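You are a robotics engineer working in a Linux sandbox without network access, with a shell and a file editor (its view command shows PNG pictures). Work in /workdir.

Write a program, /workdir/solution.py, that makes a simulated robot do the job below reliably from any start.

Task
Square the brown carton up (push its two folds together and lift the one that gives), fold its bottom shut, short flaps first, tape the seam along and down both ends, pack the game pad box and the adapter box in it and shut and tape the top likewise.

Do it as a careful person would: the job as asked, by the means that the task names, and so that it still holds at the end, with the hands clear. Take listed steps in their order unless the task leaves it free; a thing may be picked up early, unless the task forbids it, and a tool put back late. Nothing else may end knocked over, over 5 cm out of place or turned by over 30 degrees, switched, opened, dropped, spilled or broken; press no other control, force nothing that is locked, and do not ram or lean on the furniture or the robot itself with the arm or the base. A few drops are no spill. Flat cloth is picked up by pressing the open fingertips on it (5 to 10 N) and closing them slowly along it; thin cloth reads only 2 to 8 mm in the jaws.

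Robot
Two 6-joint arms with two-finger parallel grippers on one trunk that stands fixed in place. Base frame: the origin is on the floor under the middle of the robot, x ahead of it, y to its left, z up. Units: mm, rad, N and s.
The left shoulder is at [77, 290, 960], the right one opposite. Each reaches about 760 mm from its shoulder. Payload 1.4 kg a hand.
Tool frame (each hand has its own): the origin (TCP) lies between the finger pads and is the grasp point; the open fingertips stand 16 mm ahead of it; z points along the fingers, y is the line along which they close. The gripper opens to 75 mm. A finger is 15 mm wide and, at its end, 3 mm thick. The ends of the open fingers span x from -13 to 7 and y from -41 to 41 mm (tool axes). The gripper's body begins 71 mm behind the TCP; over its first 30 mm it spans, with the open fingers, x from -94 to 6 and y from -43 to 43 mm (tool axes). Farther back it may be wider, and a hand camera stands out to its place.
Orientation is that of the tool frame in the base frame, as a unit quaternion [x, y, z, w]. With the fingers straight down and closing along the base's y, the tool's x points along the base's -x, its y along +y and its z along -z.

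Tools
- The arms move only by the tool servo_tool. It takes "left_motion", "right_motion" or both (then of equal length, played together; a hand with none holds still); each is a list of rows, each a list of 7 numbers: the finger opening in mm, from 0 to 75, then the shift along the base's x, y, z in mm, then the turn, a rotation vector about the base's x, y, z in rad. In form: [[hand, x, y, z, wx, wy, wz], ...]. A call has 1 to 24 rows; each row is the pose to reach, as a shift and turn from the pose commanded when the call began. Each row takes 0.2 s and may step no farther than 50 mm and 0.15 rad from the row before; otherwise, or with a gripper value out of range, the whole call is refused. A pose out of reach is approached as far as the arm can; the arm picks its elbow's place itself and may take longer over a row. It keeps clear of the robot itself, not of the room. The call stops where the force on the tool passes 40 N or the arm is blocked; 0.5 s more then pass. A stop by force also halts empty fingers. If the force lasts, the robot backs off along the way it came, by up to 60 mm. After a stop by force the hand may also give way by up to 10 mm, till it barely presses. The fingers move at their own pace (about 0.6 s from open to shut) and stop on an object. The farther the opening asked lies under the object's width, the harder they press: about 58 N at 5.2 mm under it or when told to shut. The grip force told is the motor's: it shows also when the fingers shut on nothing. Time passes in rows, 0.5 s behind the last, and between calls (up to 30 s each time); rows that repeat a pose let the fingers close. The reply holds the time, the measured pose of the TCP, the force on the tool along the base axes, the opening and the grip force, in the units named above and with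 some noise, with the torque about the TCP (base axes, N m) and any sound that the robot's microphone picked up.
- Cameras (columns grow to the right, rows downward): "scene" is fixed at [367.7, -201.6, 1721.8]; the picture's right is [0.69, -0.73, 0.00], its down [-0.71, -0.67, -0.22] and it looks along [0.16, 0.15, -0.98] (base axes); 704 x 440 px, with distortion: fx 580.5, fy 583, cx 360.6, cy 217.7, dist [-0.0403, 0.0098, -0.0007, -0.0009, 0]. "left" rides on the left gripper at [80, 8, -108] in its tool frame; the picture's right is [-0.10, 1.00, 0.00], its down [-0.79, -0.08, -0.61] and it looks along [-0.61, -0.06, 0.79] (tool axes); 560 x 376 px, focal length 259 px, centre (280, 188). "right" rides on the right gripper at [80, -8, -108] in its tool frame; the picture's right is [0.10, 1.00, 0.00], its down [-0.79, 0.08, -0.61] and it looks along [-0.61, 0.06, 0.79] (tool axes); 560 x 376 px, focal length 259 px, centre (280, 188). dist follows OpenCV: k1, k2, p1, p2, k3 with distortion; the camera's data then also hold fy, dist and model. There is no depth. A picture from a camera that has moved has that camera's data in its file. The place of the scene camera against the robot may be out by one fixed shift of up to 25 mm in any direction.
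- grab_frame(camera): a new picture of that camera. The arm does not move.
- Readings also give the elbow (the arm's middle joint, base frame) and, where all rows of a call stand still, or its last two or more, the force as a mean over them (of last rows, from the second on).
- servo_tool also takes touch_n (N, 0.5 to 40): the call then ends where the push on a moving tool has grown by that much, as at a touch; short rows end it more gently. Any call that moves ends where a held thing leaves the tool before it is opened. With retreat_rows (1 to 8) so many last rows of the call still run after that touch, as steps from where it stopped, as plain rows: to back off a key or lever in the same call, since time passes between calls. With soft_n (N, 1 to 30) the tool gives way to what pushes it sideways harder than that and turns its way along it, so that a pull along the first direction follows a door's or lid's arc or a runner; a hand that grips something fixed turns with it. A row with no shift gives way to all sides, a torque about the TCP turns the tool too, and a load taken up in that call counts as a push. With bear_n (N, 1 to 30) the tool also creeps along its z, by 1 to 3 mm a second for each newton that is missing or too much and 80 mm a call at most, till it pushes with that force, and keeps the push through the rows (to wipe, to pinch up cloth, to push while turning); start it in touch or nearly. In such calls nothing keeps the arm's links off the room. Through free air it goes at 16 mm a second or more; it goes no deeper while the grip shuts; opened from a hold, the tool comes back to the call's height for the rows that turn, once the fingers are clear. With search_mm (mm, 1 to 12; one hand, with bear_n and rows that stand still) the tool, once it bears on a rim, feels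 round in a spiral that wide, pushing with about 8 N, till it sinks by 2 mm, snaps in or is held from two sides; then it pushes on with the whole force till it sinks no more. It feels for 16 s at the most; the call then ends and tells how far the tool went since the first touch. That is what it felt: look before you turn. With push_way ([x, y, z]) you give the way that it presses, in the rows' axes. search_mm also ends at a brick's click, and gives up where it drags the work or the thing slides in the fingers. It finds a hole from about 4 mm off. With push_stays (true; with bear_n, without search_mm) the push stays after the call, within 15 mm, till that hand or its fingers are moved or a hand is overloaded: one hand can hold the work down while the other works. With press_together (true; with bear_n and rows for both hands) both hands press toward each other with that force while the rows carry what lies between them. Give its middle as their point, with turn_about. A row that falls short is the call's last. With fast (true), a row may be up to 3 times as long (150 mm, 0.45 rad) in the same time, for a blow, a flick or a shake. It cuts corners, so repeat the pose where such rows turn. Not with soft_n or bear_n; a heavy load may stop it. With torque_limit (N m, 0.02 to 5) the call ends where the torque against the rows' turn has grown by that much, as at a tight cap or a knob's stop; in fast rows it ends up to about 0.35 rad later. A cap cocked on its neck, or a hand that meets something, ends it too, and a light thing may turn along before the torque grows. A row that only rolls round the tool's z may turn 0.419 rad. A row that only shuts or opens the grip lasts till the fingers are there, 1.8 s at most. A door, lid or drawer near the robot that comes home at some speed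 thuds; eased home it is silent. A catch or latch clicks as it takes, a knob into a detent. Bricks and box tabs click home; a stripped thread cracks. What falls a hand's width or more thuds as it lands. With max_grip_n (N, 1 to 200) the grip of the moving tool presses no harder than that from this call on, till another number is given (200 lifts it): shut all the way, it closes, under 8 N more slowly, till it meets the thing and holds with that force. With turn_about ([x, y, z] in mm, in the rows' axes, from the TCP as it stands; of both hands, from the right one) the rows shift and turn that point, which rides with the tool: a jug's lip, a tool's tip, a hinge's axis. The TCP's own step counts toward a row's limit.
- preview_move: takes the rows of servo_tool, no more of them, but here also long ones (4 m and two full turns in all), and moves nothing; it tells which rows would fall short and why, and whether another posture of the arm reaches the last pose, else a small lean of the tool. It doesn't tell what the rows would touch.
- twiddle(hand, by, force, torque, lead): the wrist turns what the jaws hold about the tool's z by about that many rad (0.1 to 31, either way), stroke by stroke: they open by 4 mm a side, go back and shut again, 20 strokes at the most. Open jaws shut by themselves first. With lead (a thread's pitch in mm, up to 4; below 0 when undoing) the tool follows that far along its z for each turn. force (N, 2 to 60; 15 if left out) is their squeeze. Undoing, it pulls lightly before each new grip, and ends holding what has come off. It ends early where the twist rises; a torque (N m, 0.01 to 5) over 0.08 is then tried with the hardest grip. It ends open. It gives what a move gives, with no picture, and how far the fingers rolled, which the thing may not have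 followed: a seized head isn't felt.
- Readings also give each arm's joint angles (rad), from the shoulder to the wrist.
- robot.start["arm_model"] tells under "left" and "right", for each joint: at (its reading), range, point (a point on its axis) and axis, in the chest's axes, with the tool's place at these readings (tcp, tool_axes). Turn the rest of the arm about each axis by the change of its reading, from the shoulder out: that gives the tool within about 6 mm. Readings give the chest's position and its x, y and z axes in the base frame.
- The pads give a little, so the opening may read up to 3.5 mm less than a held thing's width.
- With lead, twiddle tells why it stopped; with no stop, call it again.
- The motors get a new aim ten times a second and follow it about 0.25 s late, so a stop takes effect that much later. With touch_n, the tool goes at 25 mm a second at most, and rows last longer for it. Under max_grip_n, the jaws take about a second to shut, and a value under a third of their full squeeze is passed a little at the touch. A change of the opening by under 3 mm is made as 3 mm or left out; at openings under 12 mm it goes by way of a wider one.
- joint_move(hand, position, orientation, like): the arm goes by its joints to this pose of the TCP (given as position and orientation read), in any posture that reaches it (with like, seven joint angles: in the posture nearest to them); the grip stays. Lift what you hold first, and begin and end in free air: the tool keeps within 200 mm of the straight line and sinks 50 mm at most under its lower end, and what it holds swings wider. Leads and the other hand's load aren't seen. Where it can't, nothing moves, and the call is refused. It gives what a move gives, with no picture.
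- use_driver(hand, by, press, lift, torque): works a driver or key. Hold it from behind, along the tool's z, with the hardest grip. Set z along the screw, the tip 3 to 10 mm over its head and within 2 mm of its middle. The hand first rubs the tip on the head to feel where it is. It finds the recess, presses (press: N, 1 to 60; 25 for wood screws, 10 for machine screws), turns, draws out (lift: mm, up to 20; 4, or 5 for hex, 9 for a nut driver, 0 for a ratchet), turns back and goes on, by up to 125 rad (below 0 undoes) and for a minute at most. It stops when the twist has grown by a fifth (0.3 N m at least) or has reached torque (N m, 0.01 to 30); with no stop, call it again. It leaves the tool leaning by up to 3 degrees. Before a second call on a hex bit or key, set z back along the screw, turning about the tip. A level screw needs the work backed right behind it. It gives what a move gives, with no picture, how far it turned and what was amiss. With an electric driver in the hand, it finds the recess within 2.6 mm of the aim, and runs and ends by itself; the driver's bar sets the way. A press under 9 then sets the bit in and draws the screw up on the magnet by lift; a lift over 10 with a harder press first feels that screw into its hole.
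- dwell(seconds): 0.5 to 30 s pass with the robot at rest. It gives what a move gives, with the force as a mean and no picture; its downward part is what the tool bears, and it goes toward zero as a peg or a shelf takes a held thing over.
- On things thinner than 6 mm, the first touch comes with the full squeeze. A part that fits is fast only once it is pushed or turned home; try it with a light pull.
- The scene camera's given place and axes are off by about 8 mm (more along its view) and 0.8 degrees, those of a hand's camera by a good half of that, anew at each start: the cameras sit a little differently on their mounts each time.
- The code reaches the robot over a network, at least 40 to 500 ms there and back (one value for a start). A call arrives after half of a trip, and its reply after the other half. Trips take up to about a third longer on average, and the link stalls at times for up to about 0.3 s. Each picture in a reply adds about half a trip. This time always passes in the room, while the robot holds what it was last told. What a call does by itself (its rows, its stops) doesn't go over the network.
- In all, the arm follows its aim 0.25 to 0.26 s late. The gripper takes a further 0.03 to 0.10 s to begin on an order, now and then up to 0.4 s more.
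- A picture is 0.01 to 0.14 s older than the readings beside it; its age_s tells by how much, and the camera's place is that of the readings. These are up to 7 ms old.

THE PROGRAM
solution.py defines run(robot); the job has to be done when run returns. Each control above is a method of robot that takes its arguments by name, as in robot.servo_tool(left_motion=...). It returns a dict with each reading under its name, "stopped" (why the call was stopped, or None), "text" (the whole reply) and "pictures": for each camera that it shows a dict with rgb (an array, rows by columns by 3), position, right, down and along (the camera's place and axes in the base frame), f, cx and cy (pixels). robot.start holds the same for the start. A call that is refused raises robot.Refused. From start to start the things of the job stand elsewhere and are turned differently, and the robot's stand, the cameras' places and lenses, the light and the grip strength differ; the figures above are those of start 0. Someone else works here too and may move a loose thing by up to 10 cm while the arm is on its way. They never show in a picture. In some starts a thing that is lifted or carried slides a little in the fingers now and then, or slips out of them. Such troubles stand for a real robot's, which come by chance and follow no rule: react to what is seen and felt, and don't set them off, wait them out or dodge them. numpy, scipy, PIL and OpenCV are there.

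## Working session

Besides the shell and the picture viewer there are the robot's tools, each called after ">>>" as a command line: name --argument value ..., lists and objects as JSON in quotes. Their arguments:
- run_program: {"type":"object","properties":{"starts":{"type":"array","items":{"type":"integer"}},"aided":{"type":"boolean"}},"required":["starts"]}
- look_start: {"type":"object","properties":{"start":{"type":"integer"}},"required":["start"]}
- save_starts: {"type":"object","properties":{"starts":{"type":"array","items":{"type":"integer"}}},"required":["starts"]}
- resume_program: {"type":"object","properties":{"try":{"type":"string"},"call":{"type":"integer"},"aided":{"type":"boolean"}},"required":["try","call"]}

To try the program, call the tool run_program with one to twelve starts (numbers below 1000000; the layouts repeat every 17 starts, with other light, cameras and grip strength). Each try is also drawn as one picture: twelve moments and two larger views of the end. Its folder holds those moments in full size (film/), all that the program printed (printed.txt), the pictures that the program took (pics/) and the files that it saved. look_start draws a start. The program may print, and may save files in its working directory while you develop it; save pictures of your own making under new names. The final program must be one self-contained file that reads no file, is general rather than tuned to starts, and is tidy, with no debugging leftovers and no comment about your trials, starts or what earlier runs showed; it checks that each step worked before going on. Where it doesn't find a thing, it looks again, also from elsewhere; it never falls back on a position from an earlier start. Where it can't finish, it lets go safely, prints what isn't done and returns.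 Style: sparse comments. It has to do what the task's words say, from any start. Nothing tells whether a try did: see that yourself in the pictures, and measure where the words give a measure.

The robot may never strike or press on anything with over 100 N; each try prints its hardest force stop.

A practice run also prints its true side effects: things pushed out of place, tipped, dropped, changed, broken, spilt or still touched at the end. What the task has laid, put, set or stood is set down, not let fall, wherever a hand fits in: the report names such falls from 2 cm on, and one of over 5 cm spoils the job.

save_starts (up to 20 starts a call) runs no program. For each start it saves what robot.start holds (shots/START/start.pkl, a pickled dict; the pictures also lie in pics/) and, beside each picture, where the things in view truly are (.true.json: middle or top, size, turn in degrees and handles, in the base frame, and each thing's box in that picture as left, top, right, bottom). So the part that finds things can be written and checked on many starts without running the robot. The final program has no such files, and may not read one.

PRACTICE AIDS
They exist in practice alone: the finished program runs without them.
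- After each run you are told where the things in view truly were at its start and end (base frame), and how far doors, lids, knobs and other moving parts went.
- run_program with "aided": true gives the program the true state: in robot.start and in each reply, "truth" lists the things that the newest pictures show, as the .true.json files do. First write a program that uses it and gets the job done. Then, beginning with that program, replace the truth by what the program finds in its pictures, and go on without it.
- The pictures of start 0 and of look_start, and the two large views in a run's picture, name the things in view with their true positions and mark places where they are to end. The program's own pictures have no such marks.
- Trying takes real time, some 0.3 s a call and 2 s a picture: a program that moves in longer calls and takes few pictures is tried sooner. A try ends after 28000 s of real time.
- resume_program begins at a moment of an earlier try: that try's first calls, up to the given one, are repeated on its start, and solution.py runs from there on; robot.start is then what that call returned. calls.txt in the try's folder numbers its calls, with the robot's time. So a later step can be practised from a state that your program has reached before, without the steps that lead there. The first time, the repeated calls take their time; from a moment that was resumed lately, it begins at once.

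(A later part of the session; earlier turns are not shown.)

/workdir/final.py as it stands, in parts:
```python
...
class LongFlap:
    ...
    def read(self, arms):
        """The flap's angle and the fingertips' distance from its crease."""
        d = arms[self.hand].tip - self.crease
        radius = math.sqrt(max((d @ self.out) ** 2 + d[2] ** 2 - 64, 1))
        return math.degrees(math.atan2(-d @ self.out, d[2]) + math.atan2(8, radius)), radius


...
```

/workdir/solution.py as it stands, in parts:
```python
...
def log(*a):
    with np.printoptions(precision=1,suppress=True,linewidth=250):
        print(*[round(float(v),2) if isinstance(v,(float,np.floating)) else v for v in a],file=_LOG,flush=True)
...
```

>>> run_program --starts '[334,335,336,337,338,339,340,341,342,343,344,345]' --aided true

```text
start 334: the program ran to its end; ended at 1016 s after 523 calls; force stops 0; side effects: none; picture: runs/073_start334/film.png
truly, at the start (base frame, mm): brown carton middle [440.0, -67.0, 742.0], turned -92.0 degrees; game pad box middle [469.0, 110.0, 760.0], turned -77.0 degrees; brown carton inside top [396.0, -66.0, 823.0], turned -92.0 degrees; adapter box middle [440.0, 219.0, 765.0], turned -79.0 degrees; brown carton back bottom flap middle [344.0, -224.0, 751.0], turned to 0.0 degrees (shut 90.0, open 0.0); brown carton back wall middle [435.0, -227.0, 751.0], turned to 178.0 degrees (shut 90.0, open 0.0); brown carton front bottom flap middle [349.0, -64.0, 742.0], turned to 0.0 degrees (shut 90.0, open 0.0); brown carton left bottom flap middle [354.0, -34.0, 748.0], turned to 0.0 degrees (shut 90.0, open 0.0); brown carton left wall middle [441.0, -37.0, 748.0], turned to 2.0 degrees (shut 90.0, open 0.0); brown carton back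 top flap middle [527.0, -230.0, 751.0], turned to 0.0 degrees (shut 90.0, open 0.0); brown carton front top flap middle [531.0, -70.0, 742.0], turned to 0.0 degrees (shut 90.0, open 0.0); brown carton left top flap middle [528.0, -40.0, 748.0], turned to 0.0 degrees (shut 90.0, open 0.0); red tape gun middle [436.0, -518.0, 769.0], turned -21.0 degrees; leaflet middle [784.0, -135.0, 873.0], turned -95.0 degrees
truly, at the end (base frame, mm): brown carton middle [487.0, 0.0, 792.0], turned -28.0 degrees; red tape gun middle [434.0, -519.0, 769.0], turned -21.0 degrees; brown carton back wall middle [416.0, -148.0, 792.0], turned to 92.4 degrees (shut 90.0, open 0.0); brown carton left wall middle [352.0, -22.0, 792.0], turned to 87.6 degrees (shut 90.0, open 0.0); brown carton left top flap middle [389.0, -39.0, 839.0], turned to 90.0 degrees (shut 90.0, open 0.0); brown carton back top flap middle [435.0, -112.0, 843.0], turned to 90.2 degrees (shut 90.0, open 0.0); brown carton front top flap middle [468.0, -36.0, 843.0], turned to 90.3 degrees (shut 90.0, open 0.0); brown carton left bottom flap middle [389.0, -39.0, 745.0], turned to 89.7 degrees (shut 90.0, open 0.0)
truly, parts that move: brown carton back bottom flap turns from 90 (shut) to 0 (open) degrees: 0 at the start, -6.2 to 90.3 on the way, 90 at the end; brown carton back wall turns from 90 (shut) to 0 (open) degrees: 178 at the start, 45 to 178 on the way, 92.4 at the end; brown carton front bottom flap turns from 90 (shut) to 0 (open) degrees: 0 at the start, -3 to 90.3 on the way, 90 at the end; brown carton left bottom flap turns from 90 (shut) to 0 (open) degrees: 0 at the start, -0.1 to 152.3 on the way, 89.7 at the end; brown carton left wall turns from 90 (shut) to 0 (open) degrees: 2 at the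 start, 2 to 135 on the way, 87.6 at the end; brown carton back top flap turns from 90 (shut) to 0 (open) degrees: 0 at the start, -4.2 to 90.3 on the way, 90.2 at the end; brown carton front top flap turns from 90 (shut) to 0 (open) degrees: 0 at the start, 0 to 90.3 on the way, 90.3 at the end; brown carton left top flap turns from 90 (shut) to 0 (open) degrees: 0 at the start, 0 to 104.4 on the way, 90 at the end
Trying to adapter: the adapter box has been moved.

start 335: the program ran to its end; ended at 1070 s after 506 calls; force stops 0; side effects: none; picture: runs/073_start335/film.png
truly, at the start (base frame, mm): game pad box middle [417.0, 156.0, 760.0], turned -94.0 degrees; brown carton inside top [366.0, -5.0, 823.0], turned -101.0 degrees; adapter box middle [393.0, 308.0, 765.0], turned -97.0 degrees; brown carton front bottom flap middle [320.0, 4.0, 742.0], turned to 0.0 degrees (shut 90.0, open 0.0); brown carton left bottom flap middle [329.0, 33.0, 748.0], turned to 0.0 degrees (shut 90.0, open 0.0); brown carton back bottom flap middle [290.0, -153.0, 751.0], turned to 0.0 degrees (shut 90.0, open 0.0); brown carton left wall middle [415.0, 16.0, 748.0], turned to 2.0 degrees (shut 90.0, open 0.0); brown carton back wall middle [380.0, -170.0, 751.0], turned to 178.0 degrees (shut 90.0, open 0.0); brown carton left top flap middle [501.0, 0.0, 748.0], turned to 0.0 degrees (shut 90.0, open 0.0); brown carton front top flap middle [500.0, -30.0, 742.0], turned to 0.0 degrees (shut 90.0, open 0.0); brown carton back top flap middle [470.0, -187.0, 751.0], turned to 0.0 degrees (shut 90.0, open 0.0)
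truly, at the end (base frame, mm): brown carton middle [463.0, -5.0, 792.0], turned -28.0 degrees; red tape gun middle [380.0, -457.0, 769.0], turned 14.0 degrees; brown carton back wall middle [392.0, -153.0, 792.0], turned to 92.4 degrees (shut 90.0, open 0.0); brown carton left wall middle [329.0, -26.0, 792.0], turned to 87.6 degrees (shut 90.0, open 0.0); brown carton back top flap middle [411.0, -117.0, 843.0], turned to 90.2 degrees (shut 90.0, open 0.0); brown carton left top flap middle [366.0, -44.0, 839.0], turned to 90.0 degrees (shut 90.0, open 0.0); brown carton front top flap middle [444.0, -41.0, 843.0], turned to 90.3 degrees (shut 90.0, open 0.0); brown carton right top flap middle [490.0, -114.0, 838.0], turned to 91.8 degrees (shut 90.0, open 0.0)
truly, parts that move: brown carton front bottom flap turns from 90 (shut) to 0 (open) degrees: 0 at the start, -2.4 to 90.4 on the way, 90 at the end; brown carton left bottom flap turns from 90 (shut) to 0 (open) degrees: 0 at the start, -0.1 to 152.4 on the way, 89.7 at the end; brown carton back bottom flap turns from 90 (shut) to 0 (open) degrees: 0 at the start, -5.5 to 90.4 on the way, 90 at the end; brown carton left wall turns from 90 (shut) to 0 (open) degrees: 2 at the start, 2 to 135 on the way, 87.6 at the end; brown carton back wall turns from 90 (shut) to 0 (open) degrees: 178 at the start, 45 to 178 on the way, 92.4 at the end; brown carton left top flap turns from 90 (shut) to 0 (open) degrees: 0 at the start, 0 to 109.1 on the way, 90 at the end; brown carton front top flap turns from 90 (shut) to 0 (open) degrees: 0 at the start, -0.1 to 90.3 on the way, 90.3 at the end; brown carton back top flap turns from 90 (shut) to 0 (open) degrees: 0 at the start, -4 to 90.3 on the way, 90.2 at the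 end

start 336: the program ran to its end; ended at 989 s after 484 calls; force stops 0; side effects: none; picture: runs/073_start336/film.png
truly, at the start (base frame, mm): brown carton middle [447.0, -14.0, 742.0], turned -74.0 degrees; game pad box middle [410.0, 184.0, 760.0], turned -104.0 degrees; brown carton inside top [404.0, -27.0, 823.0], turned -74.0 degrees; adapter box middle [473.0, 278.0, 765.0], turned -94.0 degrees; red tape gun middle [443.0, -430.0, 769.0], turned -7.0 degrees; brown carton left bottom flap middle [355.0, -10.0, 748.0], turned to 0.0 degrees (shut 90.0, open 0.0); brown carton left wall middle [439.0, 15.0, 748.0], turned to 2.0 degrees (shut 90.0, open 0.0); brown carton right bottom flap middle [416.0, -221.0, 745.0], turned to -0.0 degrees (shut 90.0, open 0.0); brown carton front bottom flap middle [359.0, -40.0, 742.0], turned to 0.0 degrees (shut 90.0, open 0.0); brown carton back bottom flap middle [404.0, -193.0, 751.0], turned to 0.0 degrees (shut 90.0, open 0.0); brown carton left top flap middle [523.0, 39.0, 748.0], turned to 0.0 degrees (shut 90.0, open 0.0); brown carton front top flap middle [535.0, 11.0, 742.0], turned to 0.0 degrees (shut 90.0, open 0.0); brown carton back wall middle [492.0, -168.0, 751.0], turned to 178.0 degrees (shut 90.0, open 0.0)
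truly, at the end (base frame, mm): brown carton middle [494.0, -3.0, 792.0], turned -27.0 degrees; red tape gun middle [440.0, -434.0, 769.0], turned -7.0 degrees; brown carton back wall middle [425.0, -152.0, 792.0], turned to 92.4 degrees (shut 90.0, open 0.0); brown carton left wall middle [360.0, -27.0, 792.0], turned to 87.6 degrees (shut 90.0, open 0.0); brown carton back top flap middle [444.0, -116.0, 843.0], turned to 90.2 degrees (shut 90.0, open 0.0); brown carton left top flap middle [397.0, -44.0, 839.0], turned to 90.0 degrees (shut 90.0, open 0.0); brown carton front top flap middle [476.0, -40.0, 843.0], turned to 90.3 degrees (shut 90.0, open 0.0)
truly, parts that move: brown carton left bottom flap turns from 90 (shut) to 0 (open) degrees: 0 at the start, -0.1 to 152.2 on the way, 89.7 at the end; brown carton left wall turns from 90 (shut) to 0 (open) degrees: 2 at the start, 2 to 135 on the way, 87.6 at the end; brown carton right bottom flap turns from 90 (shut) to 0 (open) degrees: -0 at the start, -0 to 152.3 on the way, 89.7 at the end; brown carton front bottom flap turns from 90 (shut) to 0 (open) degrees: 0 at the start, -2.4 to 90.3 on the way, 90 at the end; brown carton back bottom flap turns from 90 (shut) to 0 (open) degrees: 0 at the start, -5.8 to 90.4 on the way, 90 at the end; brown carton left top flap turns from 90 (shut) to 0 (open) degrees: 0 at the start, 0 to 110.6 on the way, 90 at the end; brown carton front top flap turns from 90 (shut) to 0 (open) degrees: 0 at the start, 0 to 90.3 on the way, 90.3 at the end; brown carton back wall turns from 90 (shut) to 0 (open) degrees: 178 at the start, 45 to 178 on the way, 92.4 at the end

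start 337: the program ran to its end; ended at 902 s after 461 calls; force stops 0; side effects: none; picture: runs/073_start337/film.png
truly, at the start (base frame, mm): brown carton middle [440.0, -85.0, 742.0], turned -90.0 degrees; game pad box middle [450.0, 125.0, 760.0], turned -90.0 degrees; brown carton inside top [395.0, -85.0, 823.0], turned -90.0 degrees; adapter box middle [450.0, 220.0, 765.0], turned -90.0 degrees; brown carton front bottom flap middle [349.0, -85.0, 742.0], turned to 0.0 degrees (shut 90.0, open 0.0); brown carton left bottom flap middle [353.0, -55.0, 748.0], turned to 0.0 degrees (shut 90.0, open 0.0); brown carton back bottom flap middle [349.0, -245.0, 751.0], turned to 0.0 degrees (shut 90.0, open 0.0); brown carton left wall middle [440.0, -55.0, 748.0], turned to 2.0 degrees (shut 90.0, open 0.0); brown carton back wall middle [440.0, -245.0, 751.0], turned to 178.0 degrees (shut 90.0, open 0.0); brown carton left top flap middle [527.0, -55.0, 748.0], turned to 0.0 degrees (shut 90.0, open 0.0); brown carton front top flap middle [531.0, -85.0, 742.0], turned to 0.0 degrees (shut 90.0, open 0.0); brown carton back top flap middle [531.0, -245.0, 751.0], turned to 0.0 degrees (shut 90.0, open 0.0); red tape gun middle [460.0, -495.0, 769.0], turned 0.0 degrees
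truly, at the end (base frame, mm): brown carton middle [491.0, 0.0, 792.0], turned -27.0 degrees; red tape gun middle [455.0, -495.0, 769.0], turned 0.0 degrees; brown carton back wall middle [423.0, -149.0, 792.0], turned to 92.4 degrees (shut 90.0, open 0.0); brown carton left wall middle [357.0, -24.0, 792.0], turned to 87.6 degrees (shut 90.0, open 0.0); brown carton left top flap middle [394.0, -41.0, 839.0], turned to 90.0 degrees (shut 90.0, open 0.0); brown carton back top flap middle [441.0, -113.0, 843.0], turned to 90.2 degrees (shut 90.0, open 0.0); brown carton front top flap middle [473.0, -37.0, 843.0], turned to 90.3 degrees (shut 90.0, open 0.0)
truly, parts that move: brown carton front bottom flap turns from 90 (shut) to 0 (open) degrees: 0 at the start, -2.7 to 90.4 on the way, 90 at the end; brown carton left bottom flap turns from 90 (shut) to 0 (open) degrees: 0 at the start, -0.1 to 152.6 on the way, 89.7 at the end; brown carton back bottom flap turns from 90 (shut) to 0 (open) degrees: 0 at the start, -6 to 90.4 on the way, 90 at the end; brown carton left wall turns from 90 (shut) to 0 (open) degrees: 2 at the start, 2 to 135 on the way, 87.6 at the end; brown carton back wall turns from 90 (shut) to 0 (open) degrees: 178 at the start, 45 to 178 on the way, 92.4 at the end; brown carton left top flap turns from 90 (shut) to 0 (open) degrees: 0 at the start, 0 to 107.3 on the way, 90 at the end; brown carton front top flap turns from 90 (shut) to 0 (open) degrees: 0 at the start, 0 to 90.3 on the way, 90.3 at the end; brown carton back top flap turns from 90 (shut) to 0 (open) degrees: 0 at the start, -4.3 to 90.3 on the way, 90.2 at the end

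start 338: the program ran to its end; ended at 932 s after 480 calls; force stops 0; side effects: none; picture: runs/073_start338/film.png
truly, at the start (base frame, mm): brown carton middle [440.0, -85.0, 742.0], turned -90.0 degrees; game pad box middle [450.0, 125.0, 760.0], turned -90.0 degrees; brown carton inside top [395.0, -85.0, 823.0], turned -90.0 degrees; adapter box middle [450.0, 220.0, 765.0], turned -90.0 degrees; brown carton left bottom flap middle [353.0, -55.0, 748.0], turned to 0.0 degrees (shut 90.0, open 0.0); brown carton front bottom flap middle [349.0, -85.0, 742.0], turned to 0.0 degrees (shut 90.0, open 0.0); brown carton back bottom flap middle [349.0, -245.0, 751.0], turned to 0.0 degrees (shut 90.0, open 0.0); brown carton left wall middle [440.0, -55.0, 748.0], turned to 2.0 degrees (shut 90.0, open 0.0); brown carton back wall middle [440.0, -245.0, 751.0], turned to 178.0 degrees (shut 90.0, open 0.0); brown carton left top flap middle [527.0, -55.0, 748.0], turned to 0.0 degrees (shut 90.0, open 0.0); brown carton front top flap middle [531.0, -85.0, 742.0], turned to 0.0 degrees (shut 90.0, open 0.0); brown carton back top flap middle [531.0, -245.0, 751.0], turned to 0.0 degrees (shut 90.0, open 0.0)
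truly, at the end (base frame, mm): brown carton middle [485.0, -6.0, 792.0], turned -27.0 degrees; red tape gun middle [456.0, -494.0, 769.0], turned 0.0 degrees; brown carton back wall middle [415.0, -154.0, 792.0], turned to 92.4 degrees (shut 90.0, open 0.0); brown carton back top flap middle [434.0, -118.0, 843.0], turned to 90.2 degrees (shut 90.0, open 0.0); brown carton left wall middle [350.0, -29.0, 792.0], turned to 87.6 degrees (shut 90.0, open 0.0); brown carton left top flap middle [387.0, -46.0, 839.0], turned to 90.0 degrees (shut 90.0, open 0.0); brown carton front top flap middle [466.0, -42.0, 843.0], turned to 90.3 degrees (shut 90.0, open 0.0)
truly, parts that move: brown carton left bottom flap turns from 90 (shut) to 0 (open) degrees: 0 at the start, -0.1 to 152.2 on the way, 89.7 at the end; brown carton front bottom flap turns from 90 (shut) to 0 (open) degrees: 0 at the start, -2.5 to 90.3 on the way, 90 at the end; brown carton back bottom flap turns from 90 (shut) to 0 (open) degrees: 0 at the start, -6.2 to 90.3 on the way, 90 at the end; brown carton left wall turns from 90 (shut) to 0 (open) degrees: 2 at the start, 2 to 135 on the way, 87.6 at the end; brown carton back wall turns from 90 (shut) to 0 (open) degrees: 178 at the start, 45 to 178 on the way, 92.4 at the end; brown carton left top flap turns from 90 (shut) to 0 (open) degrees: 0 at the start, 0 to 108.1 on the way, 90 at the end; brown carton front top flap turns from 90 (shut) to 0 (open) degrees: 0 at the start, 0 to 90.3 on the way, 90.3 at the end; brown carton back top flap turns from 90 (shut) to 0 (open) degrees: 0 at the start, -4.7 to 90.3 on the way, 90.2 at the end

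start 339: the program ran to its end; ended at 1014 s after 481 calls; force stops 0; side effects: none; picture: runs/073_start339/film.png
truly, at the start (base frame, mm): brown carton middle [440.0, -85.0, 742.0], turned -90.0 degrees; game pad box middle [450.0, 125.0, 760.0], turned -90.0 degrees; brown carton inside top [395.0, -85.0, 823.0], turned -90.0 degrees; adapter box middle [450.0, 220.0, 765.0], turned -90.0 degrees; brown carton back bottom flap middle [349.0, -245.0, 751.0], turned to 0.0 degrees (shut 90.0, open 0.0); brown carton right bottom flap middle [353.0, -275.0, 745.0], turned to -0.0 degrees (shut 90.0, open 0.0); brown carton back wall middle [440.0, -245.0, 751.0], turned to 178.0 degrees (shut 90.0, open 0.0); brown carton front bottom flap middle [349.0, -85.0, 742.0], turned to 0.0 degrees (shut 90.0, open 0.0); brown carton right wall middle [440.0, -275.0, 745.0], turned to 2.0 degrees (shut 90.0, open 0.0); brown carton left bottom flap middle [353.0, -55.0, 748.0], turned to 0.0 degrees (shut 90.0, open 0.0); brown carton left wall middle [440.0, -55.0, 748.0], turned to 2.0 degrees (shut 90.0, open 0.0); brown carton back top flap middle [531.0, -245.0, 751.0], turned to 0.0 degrees (shut 90.0, open 0.0); brown carton right top flap middle [527.0, -275.0, 745.0], turned to -0.0 degrees (shut 90.0, open 0.0); brown carton front top flap middle [531.0, -85.0, 742.0], turned to 0.0 degrees (shut 90.0, open 0.0); brown carton left top flap middle [527.0, -55.0, 748.0], turned to 0.0 degrees (shut 90.0, open 0.0); red tape gun middle [460.0, -495.0, 769.0], turned 0.0 degrees
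truly, at the end (base frame, mm): brown carton middle [490.0, -9.0, 792.0], turned -27.0 degrees; brown carton left wall middle [356.0, -33.0, 792.0], turned to 87.6 degrees (shut 90.0, open 0.0); brown carton left top flap middle [393.0, -50.0, 839.0], turned to 90.0 degrees (shut 90.0, open 0.0); brown carton front top flap middle [472.0, -46.0, 843.0], turned to 90.3 degrees (shut 90.0, open 0.0)
truly, parts that move: brown carton back bottom flap turns from 90 (shut) to 0 (open) degrees: 0 at the start, -5.3 to 90.4 on the way, 90 at the end; brown carton right bottom flap turns from 90 (shut) to 0 (open) degrees: -0 at the start, -0 to 152.3 on the way, 89.7 at the end; brown carton back wall turns from 90 (shut) to 0 (open) degrees: 178 at the start, 45 to 178 on the way, 92.4 at the end; brown carton front bottom flap turns from 90 (shut) to 0 (open) degrees: 0 at the start, -2.7 to 90.3 on the way, 90 at the end; brown carton right wall turns from 90 (shut) to 0 (open) degrees: 2 at the start, 2 to 135 on the way, 87.6 at the end; brown carton left bottom flap turns from 90 (shut) to 0 (open) degrees: 0 at the start, -0.1 to 152.1 on the way, 89.7 at the end; brown carton left wall turns from 90 (shut) to 0 (open) degrees: 2 at the start, 2 to 135 on the way, 87.6 at the end; brown carton back top flap turns from 90 (shut) to 0 (open) degrees: 0 at the start, -4.2 to 90.3 on the way, 90.2 at the end

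start 340: the program ran to its end; ended at 933 s after 480 calls; force stops 0; side effects: none; picture: runs/073_start340/film.png
truly, at the start (base frame, mm): brown carton middle [490.0, -85.0, 742.0], turned -90.0 degrees; game pad box middle [500.0, 125.0, 760.0], turned -90.0 degrees; brown carton inside top [445.0, -85.0, 823.0], turned -90.0 degrees; adapter box middle [500.0, 220.0, 765.0], turned -90.0 degrees; brown carton back bottom flap middle [399.0, -245.0, 751.0], turned to 0.0 degrees (shut 90.0, open 0.0); brown carton front bottom flap middle [399.0, -85.0, 742.0], turned to 0.0 degrees (shut 90.0, open 0.0); brown carton left bottom flap middle [403.0, -55.0, 748.0], turned to 0.0 degrees (shut 90.0, open 0.0); brown carton back wall middle [490.0, -245.0, 751.0], turned to 178.0 degrees (shut 90.0, open 0.0); brown carton left wall middle [490.0, -55.0, 748.0], turned to 2.0 degrees (shut 90.0, open 0.0); brown carton back top flap middle [581.0, -245.0, 751.0], turned to 0.0 degrees (shut 90.0, open 0.0); brown carton front top flap middle [581.0, -85.0, 742.0], turned to 0.0 degrees (shut 90.0, open 0.0); brown carton left top flap middle [577.0, -55.0, 748.0], turned to 0.0 degrees (shut 90.0, open 0.0); red tape gun middle [510.0, -495.0, 769.0], turned 0.0 degrees
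truly, at the end (base frame, mm): brown carton middle [467.0, -6.0, 792.0], turned -27.0 degrees; brown carton back wall middle [398.0, -155.0, 792.0], turned to 92.4 degrees (shut 90.0, open 0.0); brown carton back top flap middle [417.0, -119.0, 843.0], turned to 90.2 degrees (shut 90.0, open 0.0); brown carton left wall middle [333.0, -30.0, 792.0], turned to 87.6 degrees (shut 90.0, open 0.0); brown carton left top flap middle [370.0, -47.0, 839.0], turned to 90.0 degrees (shut 90.0, open 0.0); red tape gun middle [507.0, -498.0, 769.0], turned 0.0 degrees; brown carton front top flap middle [448.0, -43.0, 843.0], turned to 90.3 degrees (shut 90.0, open 0.0)
truly, parts that move: brown carton back bottom flap turns from 90 (shut) to 0 (open) degrees: 0 at the start, -7.2 to 90.3 on the way, 90 at the end; brown carton front bottom flap turns from 90 (shut) to 0 (open) degrees: 0 at the start, -2.7 to 90.3 on the way, 90 at the end; brown carton left bottom flap turns from 90 (shut) to 0 (open) degrees: 0 at the start, -0.1 to 152.4 on the way, 89.7 at the end; brown carton back wall turns from 90 (shut) to 0 (open) degrees: 178 at the start, 45 to 178 on the way, 92.4 at the end; brown carton left wall turns from 90 (shut) to 0 (open) degrees: 2 at the start, 2 to 135 on the way, 87.6 at the end; brown carton back top flap turns from 90 (shut) to 0 (open) degrees: 0 at the start, -4 to 90.3 on the way, 90.2 at the end; brown carton front top flap turns from 90 (shut) to 0 (open) degrees: 0 at the start, -0.1 to 90.3 on the way, 90.3 at the end; brown carton left top flap turns from 90 (shut) to 0 (open) degrees: 0 at the start, 0 to 110.8 on the way, 90 at the end

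start 341: the program ran to its end; ended at 980 s after 480 calls; force stops 0; side effects: none; picture: runs/073_start341/film.png
truly, at the start (base frame, mm): brown carton middle [480.0, -84.0, 742.0], turned -104.0 degrees; game pad box middle [502.0, 101.0, 760.0], turned -109.0 degrees; brown carton inside top [437.0, -74.0, 823.0], turned -104.0 degrees; adapter box middle [533.0, 203.0, 765.0], turned -94.0 degrees; brown carton back bottom flap middle [353.0, -218.0, 751.0], turned to 0.0 degrees (shut 90.0, open 0.0); brown carton front bottom flap middle [391.0, -63.0, 742.0], turned to 0.0 degrees (shut 90.0, open 0.0); brown carton left bottom flap middle [402.0, -34.0, 748.0], turned to 0.0 degrees (shut 90.0, open 0.0); brown carton back wall middle [442.0, -240.0, 751.0], turned to 178.0 degrees (shut 90.0, open 0.0); brown carton left wall middle [487.0, -55.0, 748.0], turned to 2.0 degrees (shut 90.0, open 0.0); brown carton back top flap middle [531.0, -261.0, 751.0], turned to 0.0 degrees (shut 90.0, open 0.0); brown carton front top flap middle [569.0, -106.0, 742.0], turned to 0.0 degrees (shut 90.0, open 0.0); brown carton left top flap middle [572.0, -76.0, 748.0], turned to 0.0 degrees (shut 90.0, open 0.0)
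truly, at the end (base frame, mm): brown carton middle [484.0, -13.0, 792.0], turned -28.0 degrees; brown carton back wall middle [413.0, -160.0, 792.0], turned to 92.4 degrees (shut 90.0, open 0.0); brown carton left wall middle [350.0, -34.0, 792.0], turned to 87.6 degrees (shut 90.0, open 0.0); brown carton left top flap middle [386.0, -52.0, 839.0], turned to 90.0 degrees (shut 90.0, open 0.0); brown carton back top flap middle [432.0, -124.0, 843.0], turned to 90.2 degrees (shut 90.0, open 0.0); red tape gun middle [498.0, -482.0, 769.0], turned 15.0 degrees; brown carton front top flap middle [465.0, -49.0, 843.0], turned to 90.3 degrees (shut 90.0, open 0.0)
truly, parts that move: brown carton back bottom flap turns from 90 (shut) to 0 (open) degrees: 0 at the start, -6.2 to 90.4 on the way, 90 at the end; brown carton front bottom flap turns from 90 (shut) to 0 (open) degrees: 0 at the start, -2.9 to 90.4 on the way, 90 at the end; brown carton left bottom flap turns from 90 (shut) to 0 (open) degrees: 0 at the start, -0.1 to 152 on the way, 89.7 at the end; brown carton back wall turns from 90 (shut) to 0 (open) degrees: 178 at the start, 45 to 178 on the way, 92.4 at the end; brown carton left wall turns from 90 (shut) to 0 (open) degrees: 2 at the start, 2 to 135 on the way, 87.6 at the end; brown carton back top flap turns from 90 (shut) to 0 (open) degrees: 0 at the start, -4.1 to 90.3 on the way, 90.2 at the end; brown carton front top flap turns from 90 (shut) to 0 (open) degrees: 0 at the start, 0 to 90.3 on the way, 90.3 at the end; brown carton left top flap turns from 90 (shut) to 0 (open) degrees: 0 at the start, 0 to 109.6 on the way, 90 at the end

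start 342: the program ran to its end; ended at 945 s after 494 calls; force stops 0; side effects: none; picture: runs/073_start342/film.png
truly, at the start (base frame, mm): brown carton middle [281.0, -117.0, 742.0], turned -57.0 degrees; game pad box middle [389.0, 94.0, 760.0], turned -101.0 degrees; brown carton inside top [243.0, -141.0, 823.0], turned -57.0 degrees; adapter box middle [331.0, 220.0, 765.0], turned -74.0 degrees; brown carton left wall middle [264.0, -92.0, 748.0], turned to 2.0 degrees (shut 90.0, open 0.0); brown carton left top flap middle [338.0, -44.0, 748.0], turned to 0.0 degrees (shut 90.0, open 0.0); brown carton front top flap middle [357.0, -67.0, 742.0], turned to 0.0 degrees (shut 90.0, open 0.0); brown carton left bottom flap middle [191.0, -139.0, 748.0], turned to 0.0 degrees (shut 90.0, open 0.0); brown carton front bottom flap middle [204.0, -166.0, 742.0], turned to 0.0 degrees (shut 90.0, open 0.0); brown carton back wall middle [367.0, -251.0, 751.0], turned to 178.0 degrees (shut 90.0, open 0.0); brown carton back top flap middle [444.0, -202.0, 751.0], turned to 0.0 degrees (shut 90.0, open 0.0); brown carton back bottom flap middle [291.0, -301.0, 751.0], turned to 0.0 degrees (shut 90.0, open 0.0); red tape gun middle [332.0, -498.0, 769.0], turned 5.0 degrees; leaflet middle [708.0, -180.0, 873.0], turned -73.0 degrees
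truly, at the end (base frame, mm): brown carton middle [475.0, -49.0, 792.0], turned -27.0 degrees; red tape gun middle [332.0, -496.0, 769.0], turned 5.0 degrees; brown carton back wall middle [406.0, -198.0, 792.0], turned to 92.4 degrees (shut 90.0, open 0.0); brown carton back top flap middle [424.0, -161.0, 843.0], turned to 90.2 degrees (shut 90.0, open 0.0); brown carton left top flap middle [378.0, -89.0, 839.0], turned to 90.0 degrees (shut 90.0, open 0.0); brown carton left wall middle [341.0, -72.0, 792.0], turned to 87.6 degrees (shut 90.0, open 0.0); brown carton right top flap middle [503.0, -158.0, 838.0], turned to 91.3 degrees (shut 90.0, open 0.0); brown carton front top flap middle [456.0, -86.0, 843.0], turned to 90.3 degrees (shut 90.0, open 0.0); brown carton left bottom flap middle [378.0, -89.0, 745.0], turned to 89.7 degrees (shut 90.0, open 0.0)
truly, parts that move: brown carton left wall turns from 90 (shut) to 0 (open) degrees: 2 at the start, 2 to 135 on the way, 87.6 at the end; brown carton left top flap turns from 90 (shut) to 0 (open) degrees: 0 at the start, 0 to 110.9 on the way, 90 at the end; brown carton front top flap turns from 90 (shut) to 0 (open) degrees: 0 at the start, 0 to 90.3 on the way, 90.3 at the end; brown carton left bottom flap turns from 90 (shut) to 0 (open) degrees: 0 at the start, -0.1 to 152.4 on the way, 89.7 at the end; brown carton front bottom flap turns from 90 (shut) to 0 (open) degrees: 0 at the start, -2.6 to 90.3 on the way, 90 at the end; brown carton back wall turns from 90 (shut) to 0 (open) degrees: 178 at the start, 45 to 178 on the way, 92.4 at the end; brown carton back top flap turns from 90 (shut) to 0 (open) degrees: 0 at the start, -4.9 to 90.3 on the way, 90.2 at the end; brown carton back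 bottom flap turns from 90 (shut) to 0 (open) degrees: 0 at the start, -6.2 to 90.4 on the way, 90 at the end

start 343: the program ran to its end; ended at 980 s after 498 calls; force stops 0; side effects: none; picture: runs/073_start343/film.png
truly, at the start (base frame, mm): brown carton middle [425.0, -120.0, 742.0], turned -74.0 degrees; game pad box middle [461.0, 101.0, 760.0], turned -97.0 degrees; brown carton inside top [382.0, -132.0, 823.0], turned -74.0 degrees; adapter box middle [456.0, 256.0, 765.0], turned -78.0 degrees; brown carton left bottom flap middle [333.0, -114.0, 748.0], turned to 0.0 degrees (shut 90.0, open 0.0); brown carton front bottom flap middle [337.0, -144.0, 742.0], turned to 0.0 degrees (shut 90.0, open 0.0); brown carton back bottom flap middle [380.0, -298.0, 751.0], turned to 0.0 degrees (shut 90.0, open 0.0); brown carton left wall middle [417.0, -91.0, 748.0], turned to 2.0 degrees (shut 90.0, open 0.0); brown carton back wall middle [468.0, -274.0, 751.0], turned to 178.0 degrees (shut 90.0, open 0.0); brown carton left top flap middle [502.0, -67.0, 748.0], turned to 0.0 degrees (shut 90.0, open 0.0); brown carton front top flap middle [513.0, -95.0, 742.0], turned to 0.0 degrees (shut 90.0, open 0.0); brown carton back top flap middle [556.0, -249.0, 751.0], turned to 0.0 degrees (shut 90.0, open 0.0); red tape gun middle [442.0, -482.0, 769.0], turned 13.0 degrees
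truly, at the end (base frame, mm): brown carton middle [494.0, -7.0, 792.0], turned -28.0 degrees; red tape gun middle [440.0, -483.0, 769.0], turned 12.0 degrees; brown carton back wall middle [422.0, -154.0, 792.0], turned to 92.3 degrees (shut 90.0, open 0.0); brown carton left wall middle [359.0, -28.0, 792.0], turned to 87.7 degrees (shut 90.0, open 0.0); brown carton left top flap middle [396.0, -45.0, 839.0], turned to 90.0 degrees (shut 90.0, open 0.0); brown carton back top flap middle [441.0, -118.0, 843.0], turned to 90.2 degrees (shut 90.0, open 0.0); brown carton front top flap middle [475.0, -43.0, 843.0], turned to 90.3 degrees (shut 90.0, open 0.0); brown carton left bottom flap middle [396.0, -45.0, 745.0], turned to 89.7 degrees (shut 90.0, open 0.0)
truly, parts that move: brown carton left bottom flap turns from 90 (shut) to 0 (open) degrees: 0 at the start, -0.1 to 152.3 on the way, 89.7 at the end; brown carton front bottom flap turns from 90 (shut) to 0 (open) degrees: 0 at the start, -2.6 to 90.4 on the way, 90 at the end; brown carton back bottom flap turns from 90 (shut) to 0 (open) degrees: 0 at the start, -5.7 to 90.4 on the way, 90 at the end; brown carton left wall turns from 90 (shut) to 0 (open) degrees: 2 at the start, 2 to 135 on the way, 87.7 at the end; brown carton back wall turns from 90 (shut) to 0 (open) degrees: 178 at the start, 45 to 178 on the way, 92.3 at the end; brown carton left top flap turns from 90 (shut) to 0 (open) degrees: 0 at the start, 0 to 106.7 on the way, 90 at the end; brown carton front top flap turns from 90 (shut) to 0 (open) degrees: 0 at the start, 0 to 90.3 on the way, 90.3 at the end; brown carton back top flap turns from 90 (shut) to 0 (open) degrees: 0 at the start, -4.3 to 90.3 on the way, 90.2 at the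 end

start 344: the program ran to its end; ended at 1041 s after 472 calls; force stops 0; side effects: none; picture: runs/073_start344/film.png
truly, at the start (base frame, mm): game pad box middle [502.0, 145.0, 760.0], turned -100.0 degrees; brown carton inside top [501.0, -59.0, 823.0], turned -125.0 degrees; adapter box middle [480.0, 257.0, 765.0], turned -70.0 degrees; brown carton back bottom flap middle [371.0, -163.0, 751.0], turned to 0.0 degrees (shut 90.0, open 0.0); brown carton right bottom flap middle [356.0, -190.0, 745.0], turned to -0.0 degrees (shut 90.0, open 0.0); brown carton back wall middle [445.0, -216.0, 751.0], turned to 178.0 degrees (shut 90.0, open 0.0); brown carton left bottom flap middle [483.0, -10.0, 748.0], turned to 0.0 degrees (shut 90.0, open 0.0); brown carton front bottom flap middle [463.0, -32.0, 742.0], turned to 0.0 degrees (shut 90.0, open 0.0); brown carton back top flap middle [520.0, -268.0, 751.0], turned to 0.0 degrees (shut 90.0, open 0.0); brown carton left wall middle [555.0, -60.0, 748.0], turned to 2.0 degrees (shut 90.0, open 0.0); brown carton front top flap middle [612.0, -138.0, 742.0], turned to 0.0 degrees (shut 90.0, open 0.0); brown carton left top flap middle [626.0, -111.0, 748.0], turned to 0.0 degrees (shut 90.0, open 0.0)
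truly, at the end (base frame, mm): brown carton middle [485.0, -1.0, 792.0], turned -27.0 degrees; brown carton left wall middle [351.0, -23.0, 792.0], turned to 87.6 degrees (shut 90.0, open 0.0); brown carton back wall middle [416.0, -149.0, 792.0], turned to 92.4 degrees (shut 90.0, open 0.0); brown carton left top flap middle [388.0, -40.0, 839.0], turned to 90.0 degrees (shut 90.0, open 0.0); brown carton back top flap middle [434.0, -113.0, 843.0], turned to 90.2 degrees (shut 90.0, open 0.0); red tape gun middle [497.0, -539.0, 769.0], turned 14.0 degrees; brown carton front top flap middle [467.0, -37.0, 843.0], turned to 90.3 degrees (shut 90.0, open 0.0); brown carton left bottom flap middle [388.0, -40.0, 745.0], turned to 89.7 degrees (shut 90.0, open 0.0)
truly, parts that move: brown carton back bottom flap turns from 90 (shut) to 0 (open) degrees: 0 at the start, -6 to 90.4 on the way, 90 at the end; brown carton right bottom flap turns from 90 (shut) to 0 (open) degrees: -0 at the start, -0 to 152.4 on the way, 89.7 at the end; brown carton back wall turns from 90 (shut) to 0 (open) degrees: 178 at the start, 45 to 178 on the way, 92.4 at the end; brown carton left bottom flap turns from 90 (shut) to 0 (open) degrees: 0 at the start, -0.1 to 151.7 on the way, 89.7 at the end; brown carton front bottom flap turns from 90 (shut) to 0 (open) degrees: 0 at the start, -2.5 to 90.3 on the way, 90 at the end; brown carton back top flap turns from 90 (shut) to 0 (open) degrees: 0 at the start, -3.6 to 90.3 on the way, 90.2 at the end; brown carton left wall turns from 90 (shut) to 0 (open) degrees: 2 at the start, 2 to 135 on the way, 87.6 at the end; brown carton front top flap turns from 90 (shut) to 0 (open) degrees: 0 at the start, 0 to 90.3 on the way, 90.3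 at the end

start 345: the program ran to its end; ended at 1119 s after 489 calls; force stops 0; side effects: none; picture: runs/073_start345/film.png
truly, at the start (base frame, mm): brown carton middle [394.0, -104.0, 742.0], turned -111.0 degrees; game pad box middle [360.0, 179.0, 760.0], turned -94.0 degrees; brown carton inside top [353.0, -88.0, 823.0], turned -111.0 degrees; adapter box middle [364.0, 284.0, 765.0], turned -97.0 degrees; brown carton front bottom flap middle [309.0, -71.0, 742.0], turned to 0.0 degrees (shut 90.0, open 0.0); brown carton left bottom flap middle [324.0, -44.0, 748.0], turned to 0.0 degrees (shut 90.0, open 0.0); brown carton back bottom flap middle [251.0, -220.0, 751.0], turned to 0.0 degrees (shut 90.0, open 0.0); brown carton left wall middle [405.0, -76.0, 748.0], turned to 2.0 degrees (shut 90.0, open 0.0); brown carton back wall middle [336.0, -253.0, 751.0], turned to 178.0 degrees (shut 90.0, open 0.0); brown carton front top flap middle [479.0, -137.0, 742.0], turned to 0.0 degrees (shut 90.0, open 0.0); brown carton left top flap middle [487.0, -108.0, 748.0], turned to 0.0 degrees (shut 90.0, open 0.0); brown carton back top flap middle [421.0, -286.0, 751.0], turned to 0.0 degrees (shut 90.0, open 0.0); red tape gun middle [388.0, -487.0, 769.0], turned 17.0 degrees
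truly, at the end (base frame, mm): brown carton middle [485.0, 7.0, 792.0], turned -27.0 degrees; red tape gun middle [391.0, -489.0, 769.0], turned 18.0 degrees; brown carton left wall middle [351.0, -16.0, 792.0], turned to 87.6 degrees (shut 90.0, open 0.0); brown carton left top flap middle [388.0, -33.0, 839.0], turned to 90.0 degrees (shut 90.0, open 0.0); brown carton back wall middle [416.0, -141.0, 792.0], turned to 92.4 degrees (shut 90.0, open 0.0); brown carton back top flap middle [434.0, -105.0, 843.0], turned to 90.2 degrees (shut 90.0, open 0.0); brown carton front top flap middle [466.0, -29.0, 843.0], turned to 90.3 degrees (shut 90.0, open 0.0); brown carton left bottom flap middle [388.0, -33.0, 745.0], turned to 89.7 degrees (shut 90.0, open 0.0)
truly, parts that move: brown carton front bottom flap turns from 90 (shut) to 0 (open) degrees: 0 at the start, -3.3 to 90.4 on the way, 90 at the end; brown carton left bottom flap turns from 90 (shut) to 0 (open) degrees: 0 at the start, -0.1 to 152.7 on the way, 89.7 at the end; brown carton back bottom flap turns from 90 (shut) to 0 (open) degrees: 0 at the start, -5.3 to 90.4 on the way, 90 at the end; brown carton left wall turns from 90 (shut) to 0 (open) degrees: 2 at the start, 2 to 135 on the way, 87.6 at the end; brown carton back wall turns from 90 (shut) to 0 (open) degrees: 178 at the start, 45 to 178 on the way, 92.4 at the end; brown carton front top flap turns from 90 (shut) to 0 (open) degrees: 0 at the start, 0 to 90.3 on the way, 90.3 at the end; brown carton left top flap turns from 90 (shut) to 0 (open) degrees: 0 at the start, 0 to 107.4 on the way, 90 at the end; brown carton back top flap turns from 90 (shut) to 0 (open) degrees: 0 at the start, -5.3 to 90.3 on the way, 90.2 at the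 end
```

```bash
cd /workdir && W=170 B=4 ./F 73
```

```text
## 073_start334 == end call 523 t 1016
  #91 bB=90.2 fB=90.2 lB=90 lW=87.6 rB=90 rW=87.6 [458, -147, 792] y-136.0 t90
   locate adapter box ['scene', 'left'] [421.5 216.   10.7] shown 0.88 bare 0.01 unsure [0.3 0.2 0.5] 156
   confirm adapter box 1.0
PRINT 325 Trying to adapter: the adapter box has been moved.
FAILED call 325 confirm:require(bare < thing.STRAY + 0.1, f"the  < lift:self.confirm(thing, hand) < put_in:job.lift("left", box, plan[1], 70) < pack:put_in(job, box, lane
  #94 bB=90.2 fB=90.2 lB=90 lW=87.6 rB=90 rW=87.6 [458, -147, 792] y-136.0 t90
   recentre left [-0.5 -0.9 -0.6] [ 1.4 -0.3  1.2]
   recentre right [0.2 0.1 0.3] [ 1.3 -0.9  1.2]
  withdrawn 337 False
  #97 fB=90.2 lW=87.6 rB=90 rW=87.6 [458, -147, 792] y-136.0 t90
   locate carton ['scene'] [381.3 -88.5 -45.5  91.5   0.    1.6  -0.3  -0.8] shown 0.92 bare 0.0 unsure [1.4 1.4 0.5] 109
  #98 fB=90.2 lW=87.6 rB=90 rW=87.6 [458, -147, 792] y-136.0 t90
   locate adapter box ['scene'] [421.5 216.   10.7] shown 0.0 bare 1.0 unsure [12. 12.  6.] 0
   locate adapter box ['scene'] [414.8 245.2  20.8] shown 0.28 bare 0.46 unsure [ 4.7 11.2  5.3] 12
## 073_start335 == end call 506 t 1070
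## 073_start336 == end call 484 t 989
## 073_start337 == end call 461 t 902
## 073_start338 == end call 480 t 932
## 073_start339 == end call 481 t 1014
## 073_start340 == end call 480 t 933
## 073_start341 == end call 480 t 980
## 073_start342 == end call 494 t 945
## 073_start343 == end call 498 t 980
## 073_start344 == end call 472 t 1041
## 073_start345 == end call 489 t 1119
```

```bash
cd /workdir && ./fin | tail -3 && cp final.py solution.py && cp final.py w/final_074.py && python3 -c "import ast;ast.parse(open('solution.py').read())" && md5sum solution.py && grep -c "log(" solution.py; grep -n "truth\|pickle\|[^_]open(" solution.py
```

```text
unused arg merit shown
unused arg cost side
2172 lines
a5a38154705a2ddbe575ef4ad0384b86  solution.py
3
```

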